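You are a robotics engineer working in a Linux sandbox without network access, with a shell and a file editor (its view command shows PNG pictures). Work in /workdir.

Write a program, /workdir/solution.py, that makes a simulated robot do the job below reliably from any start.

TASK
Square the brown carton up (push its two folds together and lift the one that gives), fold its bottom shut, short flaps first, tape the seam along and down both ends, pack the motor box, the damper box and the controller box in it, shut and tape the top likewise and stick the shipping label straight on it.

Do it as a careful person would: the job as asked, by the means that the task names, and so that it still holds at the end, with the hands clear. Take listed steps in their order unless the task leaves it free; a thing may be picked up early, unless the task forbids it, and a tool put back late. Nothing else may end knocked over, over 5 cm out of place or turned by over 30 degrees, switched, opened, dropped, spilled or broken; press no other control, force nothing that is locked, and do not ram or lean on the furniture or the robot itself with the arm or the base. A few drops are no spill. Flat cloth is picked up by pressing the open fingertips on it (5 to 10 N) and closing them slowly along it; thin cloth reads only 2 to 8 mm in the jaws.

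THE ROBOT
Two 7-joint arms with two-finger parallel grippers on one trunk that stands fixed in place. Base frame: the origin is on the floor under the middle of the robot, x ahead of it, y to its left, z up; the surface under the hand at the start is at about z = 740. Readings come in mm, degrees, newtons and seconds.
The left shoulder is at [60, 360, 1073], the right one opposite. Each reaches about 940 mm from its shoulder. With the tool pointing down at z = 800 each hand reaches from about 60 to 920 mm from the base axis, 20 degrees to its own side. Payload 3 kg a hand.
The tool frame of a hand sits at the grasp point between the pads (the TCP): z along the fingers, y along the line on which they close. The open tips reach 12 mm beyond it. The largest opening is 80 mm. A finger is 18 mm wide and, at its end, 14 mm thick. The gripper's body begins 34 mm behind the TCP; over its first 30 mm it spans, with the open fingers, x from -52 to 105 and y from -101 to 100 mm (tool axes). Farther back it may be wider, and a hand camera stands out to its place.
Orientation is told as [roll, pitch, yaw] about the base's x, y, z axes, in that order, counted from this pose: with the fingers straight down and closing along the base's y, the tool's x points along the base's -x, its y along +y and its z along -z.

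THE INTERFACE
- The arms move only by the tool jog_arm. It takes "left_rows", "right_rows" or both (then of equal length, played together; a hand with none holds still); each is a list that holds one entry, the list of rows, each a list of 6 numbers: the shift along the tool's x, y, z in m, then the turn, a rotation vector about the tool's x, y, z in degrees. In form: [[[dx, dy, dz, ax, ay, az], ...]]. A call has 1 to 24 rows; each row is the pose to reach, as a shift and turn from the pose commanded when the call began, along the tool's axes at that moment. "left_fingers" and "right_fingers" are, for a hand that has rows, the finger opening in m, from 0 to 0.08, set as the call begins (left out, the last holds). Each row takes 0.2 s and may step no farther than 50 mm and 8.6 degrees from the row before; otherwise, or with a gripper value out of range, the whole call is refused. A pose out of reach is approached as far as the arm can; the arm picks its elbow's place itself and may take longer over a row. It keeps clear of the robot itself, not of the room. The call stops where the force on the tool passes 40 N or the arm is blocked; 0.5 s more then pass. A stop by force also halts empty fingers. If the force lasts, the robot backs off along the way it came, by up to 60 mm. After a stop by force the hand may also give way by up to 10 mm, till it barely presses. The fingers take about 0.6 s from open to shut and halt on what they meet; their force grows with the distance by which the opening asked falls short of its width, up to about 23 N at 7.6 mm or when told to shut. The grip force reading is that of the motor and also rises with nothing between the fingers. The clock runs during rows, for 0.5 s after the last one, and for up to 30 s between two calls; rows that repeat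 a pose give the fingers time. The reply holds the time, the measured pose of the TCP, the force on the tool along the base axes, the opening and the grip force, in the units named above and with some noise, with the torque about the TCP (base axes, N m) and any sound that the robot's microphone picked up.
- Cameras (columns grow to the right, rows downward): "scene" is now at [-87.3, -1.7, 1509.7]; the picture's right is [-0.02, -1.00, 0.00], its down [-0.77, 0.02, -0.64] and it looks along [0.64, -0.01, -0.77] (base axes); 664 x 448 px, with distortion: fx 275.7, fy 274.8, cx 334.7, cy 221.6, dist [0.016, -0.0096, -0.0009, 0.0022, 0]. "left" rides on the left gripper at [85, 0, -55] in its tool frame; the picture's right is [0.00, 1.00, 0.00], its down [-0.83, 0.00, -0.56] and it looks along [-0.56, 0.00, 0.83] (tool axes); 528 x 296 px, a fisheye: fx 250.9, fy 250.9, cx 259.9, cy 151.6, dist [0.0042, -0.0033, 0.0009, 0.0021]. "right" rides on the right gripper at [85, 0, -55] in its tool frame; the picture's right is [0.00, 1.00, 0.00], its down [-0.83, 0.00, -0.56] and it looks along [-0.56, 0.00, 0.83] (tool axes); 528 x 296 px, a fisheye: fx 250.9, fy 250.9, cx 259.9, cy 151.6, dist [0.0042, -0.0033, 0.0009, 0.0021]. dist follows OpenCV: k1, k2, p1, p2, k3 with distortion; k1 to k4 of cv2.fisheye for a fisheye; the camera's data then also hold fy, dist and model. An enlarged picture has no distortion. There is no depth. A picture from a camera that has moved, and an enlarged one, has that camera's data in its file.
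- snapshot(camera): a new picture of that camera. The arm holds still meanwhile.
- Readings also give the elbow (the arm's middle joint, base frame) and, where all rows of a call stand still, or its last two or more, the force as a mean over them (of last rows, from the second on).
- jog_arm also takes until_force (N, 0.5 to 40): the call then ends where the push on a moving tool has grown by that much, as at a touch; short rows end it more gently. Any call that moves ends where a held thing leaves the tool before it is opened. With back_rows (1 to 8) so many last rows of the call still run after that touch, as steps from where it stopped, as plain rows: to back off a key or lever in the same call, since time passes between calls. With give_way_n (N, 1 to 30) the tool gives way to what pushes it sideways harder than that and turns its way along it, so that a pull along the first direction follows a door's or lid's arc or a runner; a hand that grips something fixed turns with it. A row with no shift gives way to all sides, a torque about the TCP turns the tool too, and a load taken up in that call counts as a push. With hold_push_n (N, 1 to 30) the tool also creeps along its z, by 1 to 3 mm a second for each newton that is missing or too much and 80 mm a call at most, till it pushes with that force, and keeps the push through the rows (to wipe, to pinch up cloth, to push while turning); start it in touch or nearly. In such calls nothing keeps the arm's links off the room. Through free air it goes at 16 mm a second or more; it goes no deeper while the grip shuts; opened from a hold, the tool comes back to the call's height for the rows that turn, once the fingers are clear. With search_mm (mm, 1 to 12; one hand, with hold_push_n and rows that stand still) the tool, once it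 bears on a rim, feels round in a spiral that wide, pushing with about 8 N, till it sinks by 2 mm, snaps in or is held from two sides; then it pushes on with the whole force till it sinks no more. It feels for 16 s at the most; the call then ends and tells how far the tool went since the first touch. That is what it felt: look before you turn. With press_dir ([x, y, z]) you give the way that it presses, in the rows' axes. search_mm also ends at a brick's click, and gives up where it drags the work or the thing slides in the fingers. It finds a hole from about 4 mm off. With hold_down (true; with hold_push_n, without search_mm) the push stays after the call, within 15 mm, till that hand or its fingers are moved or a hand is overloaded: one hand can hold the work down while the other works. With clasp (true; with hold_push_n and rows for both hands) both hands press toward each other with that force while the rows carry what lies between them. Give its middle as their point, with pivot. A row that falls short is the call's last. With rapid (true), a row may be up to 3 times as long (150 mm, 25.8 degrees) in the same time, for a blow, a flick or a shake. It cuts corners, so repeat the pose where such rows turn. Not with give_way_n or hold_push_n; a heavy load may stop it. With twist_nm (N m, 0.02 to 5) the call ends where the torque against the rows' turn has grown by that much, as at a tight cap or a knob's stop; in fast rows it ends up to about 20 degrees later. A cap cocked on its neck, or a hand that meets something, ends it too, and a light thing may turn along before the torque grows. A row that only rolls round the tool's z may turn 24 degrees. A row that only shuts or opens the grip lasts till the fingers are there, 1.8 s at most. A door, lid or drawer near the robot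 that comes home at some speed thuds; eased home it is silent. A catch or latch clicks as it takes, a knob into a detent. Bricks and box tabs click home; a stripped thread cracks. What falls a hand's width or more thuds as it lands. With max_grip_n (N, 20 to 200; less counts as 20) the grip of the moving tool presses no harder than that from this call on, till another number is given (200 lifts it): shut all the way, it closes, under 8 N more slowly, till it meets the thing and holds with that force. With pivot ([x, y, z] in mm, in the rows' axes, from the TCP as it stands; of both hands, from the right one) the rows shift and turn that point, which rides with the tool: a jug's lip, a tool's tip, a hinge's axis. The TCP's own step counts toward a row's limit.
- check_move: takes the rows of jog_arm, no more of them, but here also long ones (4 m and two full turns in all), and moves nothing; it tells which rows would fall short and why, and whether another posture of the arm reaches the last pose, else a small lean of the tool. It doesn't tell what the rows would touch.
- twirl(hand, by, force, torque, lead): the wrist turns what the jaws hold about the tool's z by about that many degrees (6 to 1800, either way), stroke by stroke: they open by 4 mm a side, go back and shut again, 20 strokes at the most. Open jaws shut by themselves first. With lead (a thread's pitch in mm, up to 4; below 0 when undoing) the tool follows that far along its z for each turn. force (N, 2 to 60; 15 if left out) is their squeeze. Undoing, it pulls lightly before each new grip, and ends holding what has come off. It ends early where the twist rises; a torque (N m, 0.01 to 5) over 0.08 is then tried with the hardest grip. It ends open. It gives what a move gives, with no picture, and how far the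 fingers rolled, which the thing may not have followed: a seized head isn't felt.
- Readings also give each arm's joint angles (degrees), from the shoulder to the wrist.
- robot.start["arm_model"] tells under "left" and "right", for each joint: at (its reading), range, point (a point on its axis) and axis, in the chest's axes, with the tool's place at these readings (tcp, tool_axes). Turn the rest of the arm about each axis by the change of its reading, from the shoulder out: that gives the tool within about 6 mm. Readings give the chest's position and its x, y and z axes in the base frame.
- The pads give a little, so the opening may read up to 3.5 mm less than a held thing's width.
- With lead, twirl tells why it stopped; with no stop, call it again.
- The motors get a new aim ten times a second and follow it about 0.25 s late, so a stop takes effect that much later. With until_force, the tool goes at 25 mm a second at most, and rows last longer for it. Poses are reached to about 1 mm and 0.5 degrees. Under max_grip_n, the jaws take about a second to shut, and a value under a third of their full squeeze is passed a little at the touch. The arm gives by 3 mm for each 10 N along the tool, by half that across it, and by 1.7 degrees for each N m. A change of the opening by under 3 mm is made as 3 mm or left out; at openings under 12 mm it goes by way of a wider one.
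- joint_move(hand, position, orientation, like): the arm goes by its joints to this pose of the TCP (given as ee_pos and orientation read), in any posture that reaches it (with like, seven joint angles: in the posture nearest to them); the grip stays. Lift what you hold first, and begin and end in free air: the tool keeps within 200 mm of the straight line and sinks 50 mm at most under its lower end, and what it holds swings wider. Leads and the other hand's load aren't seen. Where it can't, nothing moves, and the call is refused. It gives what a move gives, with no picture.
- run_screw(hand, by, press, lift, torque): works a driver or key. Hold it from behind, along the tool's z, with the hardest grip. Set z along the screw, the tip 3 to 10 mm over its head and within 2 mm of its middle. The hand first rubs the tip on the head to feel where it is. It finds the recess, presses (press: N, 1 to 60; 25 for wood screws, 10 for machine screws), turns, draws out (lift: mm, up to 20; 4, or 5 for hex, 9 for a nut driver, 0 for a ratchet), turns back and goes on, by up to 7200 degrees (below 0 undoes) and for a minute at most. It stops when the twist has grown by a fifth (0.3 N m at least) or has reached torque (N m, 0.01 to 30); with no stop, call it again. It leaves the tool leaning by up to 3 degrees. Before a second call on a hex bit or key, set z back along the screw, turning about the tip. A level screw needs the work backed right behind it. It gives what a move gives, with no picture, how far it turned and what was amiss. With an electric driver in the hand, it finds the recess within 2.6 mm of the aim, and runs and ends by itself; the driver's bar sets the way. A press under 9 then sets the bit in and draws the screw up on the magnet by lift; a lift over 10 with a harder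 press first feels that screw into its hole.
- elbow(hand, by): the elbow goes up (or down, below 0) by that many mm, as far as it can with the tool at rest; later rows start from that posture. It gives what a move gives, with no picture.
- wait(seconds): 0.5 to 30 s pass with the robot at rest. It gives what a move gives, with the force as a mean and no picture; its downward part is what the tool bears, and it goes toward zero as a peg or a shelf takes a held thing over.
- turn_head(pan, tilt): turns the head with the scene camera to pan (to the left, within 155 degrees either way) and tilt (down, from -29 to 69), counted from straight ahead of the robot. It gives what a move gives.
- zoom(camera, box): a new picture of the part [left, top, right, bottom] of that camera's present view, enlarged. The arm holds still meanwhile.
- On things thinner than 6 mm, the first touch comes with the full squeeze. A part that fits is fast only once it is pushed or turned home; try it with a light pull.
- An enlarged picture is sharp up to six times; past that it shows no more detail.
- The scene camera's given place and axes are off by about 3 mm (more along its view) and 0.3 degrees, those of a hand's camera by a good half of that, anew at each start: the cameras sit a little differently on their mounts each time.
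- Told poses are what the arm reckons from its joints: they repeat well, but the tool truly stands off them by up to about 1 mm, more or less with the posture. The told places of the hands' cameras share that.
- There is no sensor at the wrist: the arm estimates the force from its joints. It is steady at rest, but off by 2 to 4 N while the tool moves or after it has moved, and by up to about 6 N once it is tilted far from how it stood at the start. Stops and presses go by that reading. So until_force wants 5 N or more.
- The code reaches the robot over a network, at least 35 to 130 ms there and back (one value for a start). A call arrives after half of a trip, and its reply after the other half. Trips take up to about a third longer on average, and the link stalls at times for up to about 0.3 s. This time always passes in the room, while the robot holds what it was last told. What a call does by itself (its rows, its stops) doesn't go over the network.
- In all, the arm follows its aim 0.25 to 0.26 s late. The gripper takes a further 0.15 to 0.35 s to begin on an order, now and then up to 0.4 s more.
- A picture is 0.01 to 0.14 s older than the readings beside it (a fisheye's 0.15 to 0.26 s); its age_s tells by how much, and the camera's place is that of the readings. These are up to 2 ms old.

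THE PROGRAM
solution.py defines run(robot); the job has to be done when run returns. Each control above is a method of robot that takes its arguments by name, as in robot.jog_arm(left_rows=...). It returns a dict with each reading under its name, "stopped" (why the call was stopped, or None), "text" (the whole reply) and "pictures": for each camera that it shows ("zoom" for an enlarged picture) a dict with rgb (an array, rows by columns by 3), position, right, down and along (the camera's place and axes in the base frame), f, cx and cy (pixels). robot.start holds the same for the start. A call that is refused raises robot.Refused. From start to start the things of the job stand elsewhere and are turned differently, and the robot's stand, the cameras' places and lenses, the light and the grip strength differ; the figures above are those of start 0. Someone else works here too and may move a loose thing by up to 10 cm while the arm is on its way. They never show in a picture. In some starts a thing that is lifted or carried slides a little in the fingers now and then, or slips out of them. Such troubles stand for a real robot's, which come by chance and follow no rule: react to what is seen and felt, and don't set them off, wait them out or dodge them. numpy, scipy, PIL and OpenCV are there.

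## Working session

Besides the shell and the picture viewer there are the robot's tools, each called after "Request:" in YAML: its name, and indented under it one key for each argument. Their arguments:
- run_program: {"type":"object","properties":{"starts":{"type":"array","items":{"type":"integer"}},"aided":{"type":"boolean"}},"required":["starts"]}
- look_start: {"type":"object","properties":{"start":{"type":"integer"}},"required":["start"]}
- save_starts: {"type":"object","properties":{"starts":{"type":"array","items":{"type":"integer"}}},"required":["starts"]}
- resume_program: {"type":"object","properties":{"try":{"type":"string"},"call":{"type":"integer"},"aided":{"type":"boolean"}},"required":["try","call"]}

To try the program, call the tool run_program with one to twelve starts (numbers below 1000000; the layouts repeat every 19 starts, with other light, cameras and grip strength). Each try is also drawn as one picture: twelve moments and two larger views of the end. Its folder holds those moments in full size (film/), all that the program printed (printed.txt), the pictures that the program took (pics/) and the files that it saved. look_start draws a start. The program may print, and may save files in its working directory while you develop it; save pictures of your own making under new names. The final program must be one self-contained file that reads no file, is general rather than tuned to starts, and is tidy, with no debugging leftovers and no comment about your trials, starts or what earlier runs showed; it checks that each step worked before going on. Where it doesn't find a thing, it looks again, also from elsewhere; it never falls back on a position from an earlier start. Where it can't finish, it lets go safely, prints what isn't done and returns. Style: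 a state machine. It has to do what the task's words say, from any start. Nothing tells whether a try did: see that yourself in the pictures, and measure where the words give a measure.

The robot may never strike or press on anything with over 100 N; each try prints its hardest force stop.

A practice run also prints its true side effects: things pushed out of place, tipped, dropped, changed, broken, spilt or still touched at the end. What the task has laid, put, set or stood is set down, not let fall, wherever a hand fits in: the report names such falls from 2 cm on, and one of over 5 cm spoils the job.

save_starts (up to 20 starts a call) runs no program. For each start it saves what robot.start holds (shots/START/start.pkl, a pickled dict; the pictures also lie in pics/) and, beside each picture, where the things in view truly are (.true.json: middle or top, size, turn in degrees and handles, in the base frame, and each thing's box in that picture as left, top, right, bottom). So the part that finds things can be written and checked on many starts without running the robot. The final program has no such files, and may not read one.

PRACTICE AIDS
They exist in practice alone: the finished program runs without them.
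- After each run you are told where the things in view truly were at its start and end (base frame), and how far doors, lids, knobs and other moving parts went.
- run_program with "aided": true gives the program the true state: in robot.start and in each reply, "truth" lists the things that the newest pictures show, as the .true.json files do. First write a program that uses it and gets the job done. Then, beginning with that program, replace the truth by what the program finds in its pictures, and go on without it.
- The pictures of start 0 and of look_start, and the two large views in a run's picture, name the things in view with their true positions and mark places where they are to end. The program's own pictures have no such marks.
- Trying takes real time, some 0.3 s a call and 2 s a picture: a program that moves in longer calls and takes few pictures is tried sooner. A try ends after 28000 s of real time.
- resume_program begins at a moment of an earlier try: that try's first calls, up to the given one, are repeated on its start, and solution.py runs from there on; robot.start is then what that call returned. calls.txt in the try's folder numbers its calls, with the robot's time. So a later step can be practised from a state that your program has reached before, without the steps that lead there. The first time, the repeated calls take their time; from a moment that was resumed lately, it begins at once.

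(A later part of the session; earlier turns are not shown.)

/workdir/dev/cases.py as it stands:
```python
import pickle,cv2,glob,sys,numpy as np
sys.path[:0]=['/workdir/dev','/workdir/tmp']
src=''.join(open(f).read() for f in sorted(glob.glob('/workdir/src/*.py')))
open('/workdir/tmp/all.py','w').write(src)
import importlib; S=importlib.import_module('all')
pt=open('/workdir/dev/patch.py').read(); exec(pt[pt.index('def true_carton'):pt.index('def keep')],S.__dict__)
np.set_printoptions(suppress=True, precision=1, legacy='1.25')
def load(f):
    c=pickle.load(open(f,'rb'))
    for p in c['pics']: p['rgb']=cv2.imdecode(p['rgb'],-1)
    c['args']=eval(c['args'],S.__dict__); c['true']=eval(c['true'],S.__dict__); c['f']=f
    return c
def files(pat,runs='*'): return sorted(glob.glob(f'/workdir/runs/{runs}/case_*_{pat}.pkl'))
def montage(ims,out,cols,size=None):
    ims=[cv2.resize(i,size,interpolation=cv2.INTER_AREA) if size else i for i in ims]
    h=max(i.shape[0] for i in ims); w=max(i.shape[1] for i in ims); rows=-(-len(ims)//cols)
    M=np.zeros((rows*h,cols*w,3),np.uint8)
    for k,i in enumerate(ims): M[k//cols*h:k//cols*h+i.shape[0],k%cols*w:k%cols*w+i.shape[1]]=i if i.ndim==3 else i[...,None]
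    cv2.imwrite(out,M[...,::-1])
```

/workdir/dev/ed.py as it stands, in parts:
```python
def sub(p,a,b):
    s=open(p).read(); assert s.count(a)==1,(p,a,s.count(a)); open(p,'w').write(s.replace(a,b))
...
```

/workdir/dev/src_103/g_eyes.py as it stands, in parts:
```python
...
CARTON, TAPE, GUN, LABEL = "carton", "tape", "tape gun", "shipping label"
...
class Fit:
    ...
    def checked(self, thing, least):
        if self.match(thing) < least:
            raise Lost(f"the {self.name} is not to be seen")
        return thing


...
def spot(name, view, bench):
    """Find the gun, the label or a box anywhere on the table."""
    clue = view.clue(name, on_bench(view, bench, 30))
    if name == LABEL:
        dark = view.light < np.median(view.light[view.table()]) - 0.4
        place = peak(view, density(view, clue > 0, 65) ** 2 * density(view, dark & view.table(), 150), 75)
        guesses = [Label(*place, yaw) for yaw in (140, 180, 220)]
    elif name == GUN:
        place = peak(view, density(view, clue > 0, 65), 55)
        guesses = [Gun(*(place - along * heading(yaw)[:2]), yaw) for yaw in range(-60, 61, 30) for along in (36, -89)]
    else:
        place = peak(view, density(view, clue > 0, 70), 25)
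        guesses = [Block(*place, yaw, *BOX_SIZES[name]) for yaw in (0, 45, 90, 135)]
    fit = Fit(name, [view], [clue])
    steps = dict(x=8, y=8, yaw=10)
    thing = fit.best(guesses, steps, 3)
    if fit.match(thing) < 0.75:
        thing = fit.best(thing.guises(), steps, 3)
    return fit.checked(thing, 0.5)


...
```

```bash
cd /workdir; python - <<'E'
import sys; sys.path.insert(0,'dev')
from ed import *
sub(G,"    return fit.checked(thing, 0.5)\n","    return fit.checked(thing, 0.85 if name == LABEL else 0.5)\n")
E
python dev/build.py final; cat dev/mc.py; sed -n 278,390p src/h_job.py; sed -n 700,740p src/h_job.py
```

```text
"""Monte Carlo of the box logistics:  python dev/mc.py seed reps [layouts]"""
import warnings; warnings.simplefilter('ignore')
import sys,time,pickle,os; sys.path.insert(0,'/workdir/dev')
import cases; S=cases.S; from all import *
seed,reps=int(sys.argv[1]),int(sys.argv[2]); LAY=eval(open('/workdir/tmp/layouts.txt').read(),S.__dict__)
class Nop:
    def __getattr__(s,n): return lambda *a,**k:None
def mixed(rng):
    while True:
        pick=lambda:LAY[rng.integers(19)]
        f,l=pick()['bench'].front,pick()['bench'].left
        def take(get,s=12,a=4):
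            D=pick(); b=D['bench']; t=get(D).moved(np.array([f-b.front,l-b.left])+rng.normal(0,s,2)); return replace(t,yaw=t.yaw+rng.normal(0,a))
        bench=Bench(f,l,take(lambda D:D['bench'].leaflet,6,1))
        for _ in range(60):
            carton=take(lambda D:D['carton']); things={k:take(lambda D:D['things'][k],8,3) for k in (GUN,LABEL)}
            pts=lambda t:np.vstack([k.points() for k in t.blocks()])
            if clearance(carton.points(),[bench,*things.values()])<25 or carton.points()[:,0].min()<f-45: continue
            if any(clearance(pts(t),[bench.leaflet.part(100,0,200,420,54)])<20 for t in things.values()): continue
            for k in BOX_SIZES:
                for _ in range(80):
                    t=replace(take(lambda D:D['things'][k],20),yaw=rng.uniform(-180,180))
                    if bench.holds(t) and clearance(t.points()[::2],[bench,carton,*things.values()])>18: things[k]=t; break
            if len(things)==5: return dict(bench=bench,carton=carton,things=things)
def sim(n,seed,saved=None):
    rng=np.random.default_rng([n,seed]); D=LAY[n] if n<19 else mixed(np.random.default_rng(n)); log=[]
    jit=lambda t:replace(t.moved(rng.normal(0,2.5,2)),yaw=t.yaw+rng.normal(0,1.5))
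    job=Job.__new__(Job); b=D['bench']
    job.__dict__.update(arms=Nop(),bench=replace(b,front=b.front+rng.normal(0,2),left=b.left+rng.normal(0,3)),carton=jit(D['carton']),outcome=None,things={k:jit(t) for k,t in D['things'].items()},bumps=[],views=[],tries=0,jammed=False,gun_away=False,done=set())
    job.gun_home=job.things[GUN]
    def fail(what): log.append('FAIL '+what); pickle.dump({k:v for k,v in job.__dict__.items() if not callable(v) and k!='arms'},open(f'/workdir/tmp/mc_{n}_{seed}.pkl','wb')); return log
    try:
      if saved: job.__dict__.update(saved); seed=0
      if not saved or 'taping_site' not in saved: job.squaring_site,job.folding_site,job.taping_site=choose_sites(job.carton,job.bench,job.obstacles(*BOX_SIZES))
    except Trouble: return fail('sites')
    def slide(site):
        way=[job.carton.toward(site,s) for s in(.25,.5,.75,1)]; c=clearance(np.vstack([w.points() for w in way]+[hand_points(pinching_pose(w),20) for w in way]),job.obstacles())
        job.carton=way[-1]; log.append('slide'+('' if c>3 else f'(HIT {c:.0f})'))
    job.turn_carton=slide
    hit=[rng.integers(0,6) if seed%4 else -1]
    def disturb(name):
        hit[0]-=1
        if hit[0]!=-1: return
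        for _ in range(50):
            t=job.things[name].moved(heading(rng.uniform(0,360))*rng.uniform(50,100)); t=replace(t,yaw=t.yaw+rng.uniform(-25,25))
            if job.bench.holds(t) and clearance(t.points(),job.obstacles(name)+[job.carton])>8: job.things[name]=t; log.append('!'+name[0]); raise Moved('moved')
    def carry(name,hand,box,hold,spot): disturb(name); job.things[name]=jit(spot).toward(spot,.5); log.append('c'+name[0]+hand[0])
    def nudge(name,room,least):
        r=choose_raking(job.things[name],room,job.bench,job.obstacles(name)+[job.carton],least)
        if r: disturb(name); job.things[name]=jit(replace(job.things[name],x=r[3].x,y=r[3].y)); log.append('n'+name[0])
        return bool(r)
    packed=set()
    def put_in(name,box): disturb(name); packed.add(name); log.append('P'+name[0])
    job.carry,job.nudge,job.put_in,job.look_at_carton=carry,nudge,put_in,lambda:None
    S.see_packed=lambda nm,*a:nm in packed
    visits=Counter()
    while job.loose_boxes():
        st=job.next_state().__name__; c=job.carton; visits[st,len(job.done)]+=1; job.tries=visits[st,len(job.done)]
        if job.tries>TRIES: return fail(st)
        if st in('clear_table','pack'):
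            try: getattr(job,st)()
            except Moved: pass
            except Trouble:
                log.append('HEM')
                if st=='clear_table' or job.tries>4: visits[st,len(job.done)]=99
            continue
        if st=='tape': job.done.add('tape the bottom')
        if st=='turn_for_short_flaps': slide(job.folding_site); continue
        job.carton={'slide_carton':lambda:job.squaring_site,'square':lambda:replace(c,shear=87),'stand_carton':lambda:job.folding_site,'fold_short_flaps':lambda:replace(c,near=86,far=86),
          'turn_for_long_flaps':lambda:c.toward(job.taping_site,1),'fold_long_flaps':lambda:replace(c,left=50,right=50),'tape':lambda:replace(c,left=90,right=90),'roll_over':lambda:rolled_site(job.taping_site,UPRIGHT),'spread_flaps':lambda:replace(c,left=-40,right=-40)}[st]()
        if st in('square','stand_carton','roll_over','slide_carton'): log.append(st[:2].upper())
    return log
if __name__=='__main__' and sys.argv[-1].endswith('pkl'):
  for f in sys.argv[3:]: t=time.time(); print(f,' '.join(sim(0,0,pickle.load(open(f,'rb')))),f'{time.time()-t:.0f}s',flush=True)
elif __name__=='__main__':
  for r in range(reps):
    for n in [int(a) for a in sys.argv[3:]] or range(19):
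        t=time.time(); L=sim(n,seed+r); print(n,seed+r,' '.join(L),f'{time.time()-t:.0f}s',flush=True)

    def park(self, names, room):
        """Move one of some boxes, or else one that hems them in, out of the room that is needed now."""
        span = range(-100, 101, 25)
        near = np.vstack([self.things[name].spread(grid(span, span, (0,))) for name in names])
        neighbours = [name for name in self.boxes_in(near) if name not in names]
        for least, (boxes, kept_free) in product((16, 4), ((names, room), (neighbours, np.vstack([room, near])))):
            if (any(self.carry_off(name, kept_free, least) for name in boxes)
                    or any(self.nudge(name, kept_free, least) for name in boxes)
                    or any(self.slide_aside(name, kept_free) for name in boxes)):
                return
        raise Trouble("a box is hemmed in")

    def carry_off(self, name, room, least):
        """Carry a box out of some room, if that can be done; best to where it is handy later."""
        things = self.obstacles(name) + [self.carton]
        ways = [(hand, *choose_taking(hand, self.things[name], things)) for hand in ("right", "left")]
        ways = sorted((way for way in ways if way[3] > least), key=lambda way: -min(25, way[3]))
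        later = np.vstack([room, self.working_room()])
        demands = (later, 25, 42, True), (later, 16, 30, True), (later, 16, 30, False), (room, 10, 30, False)
        for demand, (hand, box, hold, _) in product(demands, ways):
            spot = self.free_spot(name, hand, box, hold, *demand)
            if spot:
                self.carry(name, hand, box, hold, spot)
                return True
        return False

    def free_spot(self, name, hand, box, hold, room, least, apart, handy):
        bench, things = self.bench, self.obstacles(name) + [self.carton]
        packing = packing_carton(self.taping_site), self.obstacles(name)
        working_room = self.working_room()
        others = [self.things[other] for other in BOX_SIZES if other in self.things and other != name]
        spots = [replace(box, x=x, y=y, yaw=yaw) for x in bench.front + np.arange(40, 420, 15)
                 for y in bench.left - np.arange(30, 880, 15) for yaw in range(-135, 181, 45)
                 if hand == "right" or y > -150]
        spots.sort(key=lambda spot: spot.offset(box) + 0.2 * abs(wrap(spot.yaw - box.yaw)))
        for spot in spots:
            outline = spot.points()
            if not (bench.holds(spot) and spot.distance(room) > 6 + min(least, 16)
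                    and clearance(outline, others) > apart and clearance(outline, things) > 14):
                continue
            then_standing = [self.folding_site] if spot.distance(working_room) < 12 else []
            if (taking_plan(hand, spot, hold).rating(things + then_standing, least) > least
                    and (not handy or packing_grip(name, spot, *packing)[1] > 22)
                    and Plan([(hand, pose) for pose in carrying_way(hand, box, spot, hold, things)]).rating([], 0) > 0):
                return spot
        return None

    def carry(self, name, hand, box, hold, spot):
        self.arms.rest(OTHER[hand])
        grip = self.take_box(hand, name, box, hold)
        spot = self.things[name].toward(spot, 1)
        way = carrying_way(hand, self.things[name], spot, hold, self.obstacles(name) + [self.carton])
        goal = box_grip(spot, *hold)
        self.ways_back[hand] = lambda: self.arms.move(hand, way[0], grip, step=15)
        self.arms.move(hand, *way, shifted(goal, 20 * Z), step=25)
        self.ways_back = {}
        self.arms.lower(hand, goal)
        self.release_box(hand, spot)
        self.things[name] = spot
        self.rise(hand)

    def nudge(self, name, room, least):
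        """Push a box that cannot be carried off away from what hems it in, if that can be done."""
        arms = self.arms
        raking = choose_raking(self.things[name], room, self.bench, self.obstacles(name) + [self.carton], least)
        if raking is None:
            return False
        hand, hold, start, goal = raking
        arms.rest(OTHER[hand])
        error = self.look_down_at(hand, name, raking_pose(start, *hold)).at() - start.at()
        start, goal = start.moved(error), goal.moved(error)
        arms.move(hand, raking_pose(start, *hold, 4, 60), grip=0)
        self.reach_for(name, hand, raking_pose(start, *hold, 4), 0)
        self.reach_for(name, hand, raking_pose(goal, *hold), 0)
        arms.move(hand, raking_pose(goal, *hold, 5), raking_pose(goal, *hold, 5, 40), step=10)
        self.things[name] = replace(self.things[name], x=goal.x, y=goal.y)
        self.rise(hand)
        self.look_down_at(hand, name, raking_pose(goal, *hold))
        return True

    def slide_aside(self, name, room):
        """Slide the carton away from a box that it hems in, if it has a flap to take it by."""
        carton = self.carton
        if carton.stance not in (BOTTOM_UP, UPRIGHT) or carton.left > 10:
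            return False
        place = choose_aside(carton, self.things[name], room, self.bench, self.obstacles(name))
        if place is None or place.offset(carton) + abs(place.yaw - carton.yaw) < 20:
            return False
        self.turn_carton(place)
        return True

    # ------------------------------------------------------------ states

    def survey(self):
        """Find everything anew. The first time, true the scene camera by the hands' and share out the table."""
        self.look_round()
        rough = self.carton
        self.look_at_carton()
        if self.taping_site is None:
            self.eyes.scene_error += np.clip(rough.at(SHORT / 2) - self.carton.at(SHORT / 2), -20, 20)
            carton, self.bench, self.things = self.carton, None, {}
            self.look_round()
            self.carton, self.gun_home = carton, self.things[GUN]
            self.squaring_site, self.folding_site, self.taping_site = choose_sites(
                carton, self.bench, self.obstacles(*BOX_SIZES))

    def clear_table(self):
        room = self.needed_room()
        self.park(self.boxes_in(room), room)
        if not self.boxes_in(room):
            self.look_at_carton()

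        arms.move_both(spreading_pose, carton, (50, 58), (20, 62), (10, 100, 5), step=15)
        self.rise(*HANDS)
        self.look_at_carton()

    def pack(self):
        """Put the next box into the carton, unless it is seen there; first move it if the hand has no room."""
        name, site = self.loose_boxes()[0], packing_carton(self.taping_site)
        if not see_packed(name, self.views, self.carton):
            carton = self.carton if self.stands_at(site) else site
            box, rating = packing_grip(name, self.found(name), carton, self.obstacles(name))
            if rating < (20 if self.tries < 4 else 3):
                return self.park([name], self.working_room())
            if carton is site:
                return self.turn_carton(site)
            self.put_in(name, box)
            self.look_at_carton()
            if not see_packed(name, self.views, self.carton):
                raise Trouble(f"the {name} is not in the carton")
        self.things.pop(name, None)
        self.done.add(f"pack the {name}")

    def put_in(self, name, box):
        arms, carton, berth = self.arms, self.carton, BERTHS[name]
        arms.rest("left")
        grip = self.take_box("right", name, box, berth.hold)
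        box = self.things[name]
        way, goal = packing_way(name, box, carton), box_grip(packed_box(name, box, carton), *berth.hold)
        over = way[-1]
        aside = shifted(goal, berth.sidestep * carton.n)
        way_in = [shifted(over, -60 * Z), shifted(aside, 70 * Z)]
        self.ways_back["right"] = lambda: arms.move("right", way[0], grip, step=15)
        arms.move("right", *way, step=30)
        self.ways_back = {}
        arms.raise_elbow("right")
        arms.move("right", *way_in, step=15)
        arms.move("right", shifted(aside, 35 * Z), shifted(goal, 20 * Z), shifted(goal, 12 * Z), step=6)
        arms.lower("right", goal)
        self.release_box("right", box)
        arms.move("right", *way_in[::-1], over, step=14)
        self.rise("right")
```

```bash
cd /workdir; rm -f tmp/mc_*.pkl; (timeout 5400 python dev/mc.py 1001 14 > tmp/mcA.txt 2>&1 &) ; (timeout 5400 python dev/mc.py 2001 14 > tmp/mcB.txt 2>&1 &); sleep 5; cp solution.py dev/final_112.py
```

```text
(no output)
```

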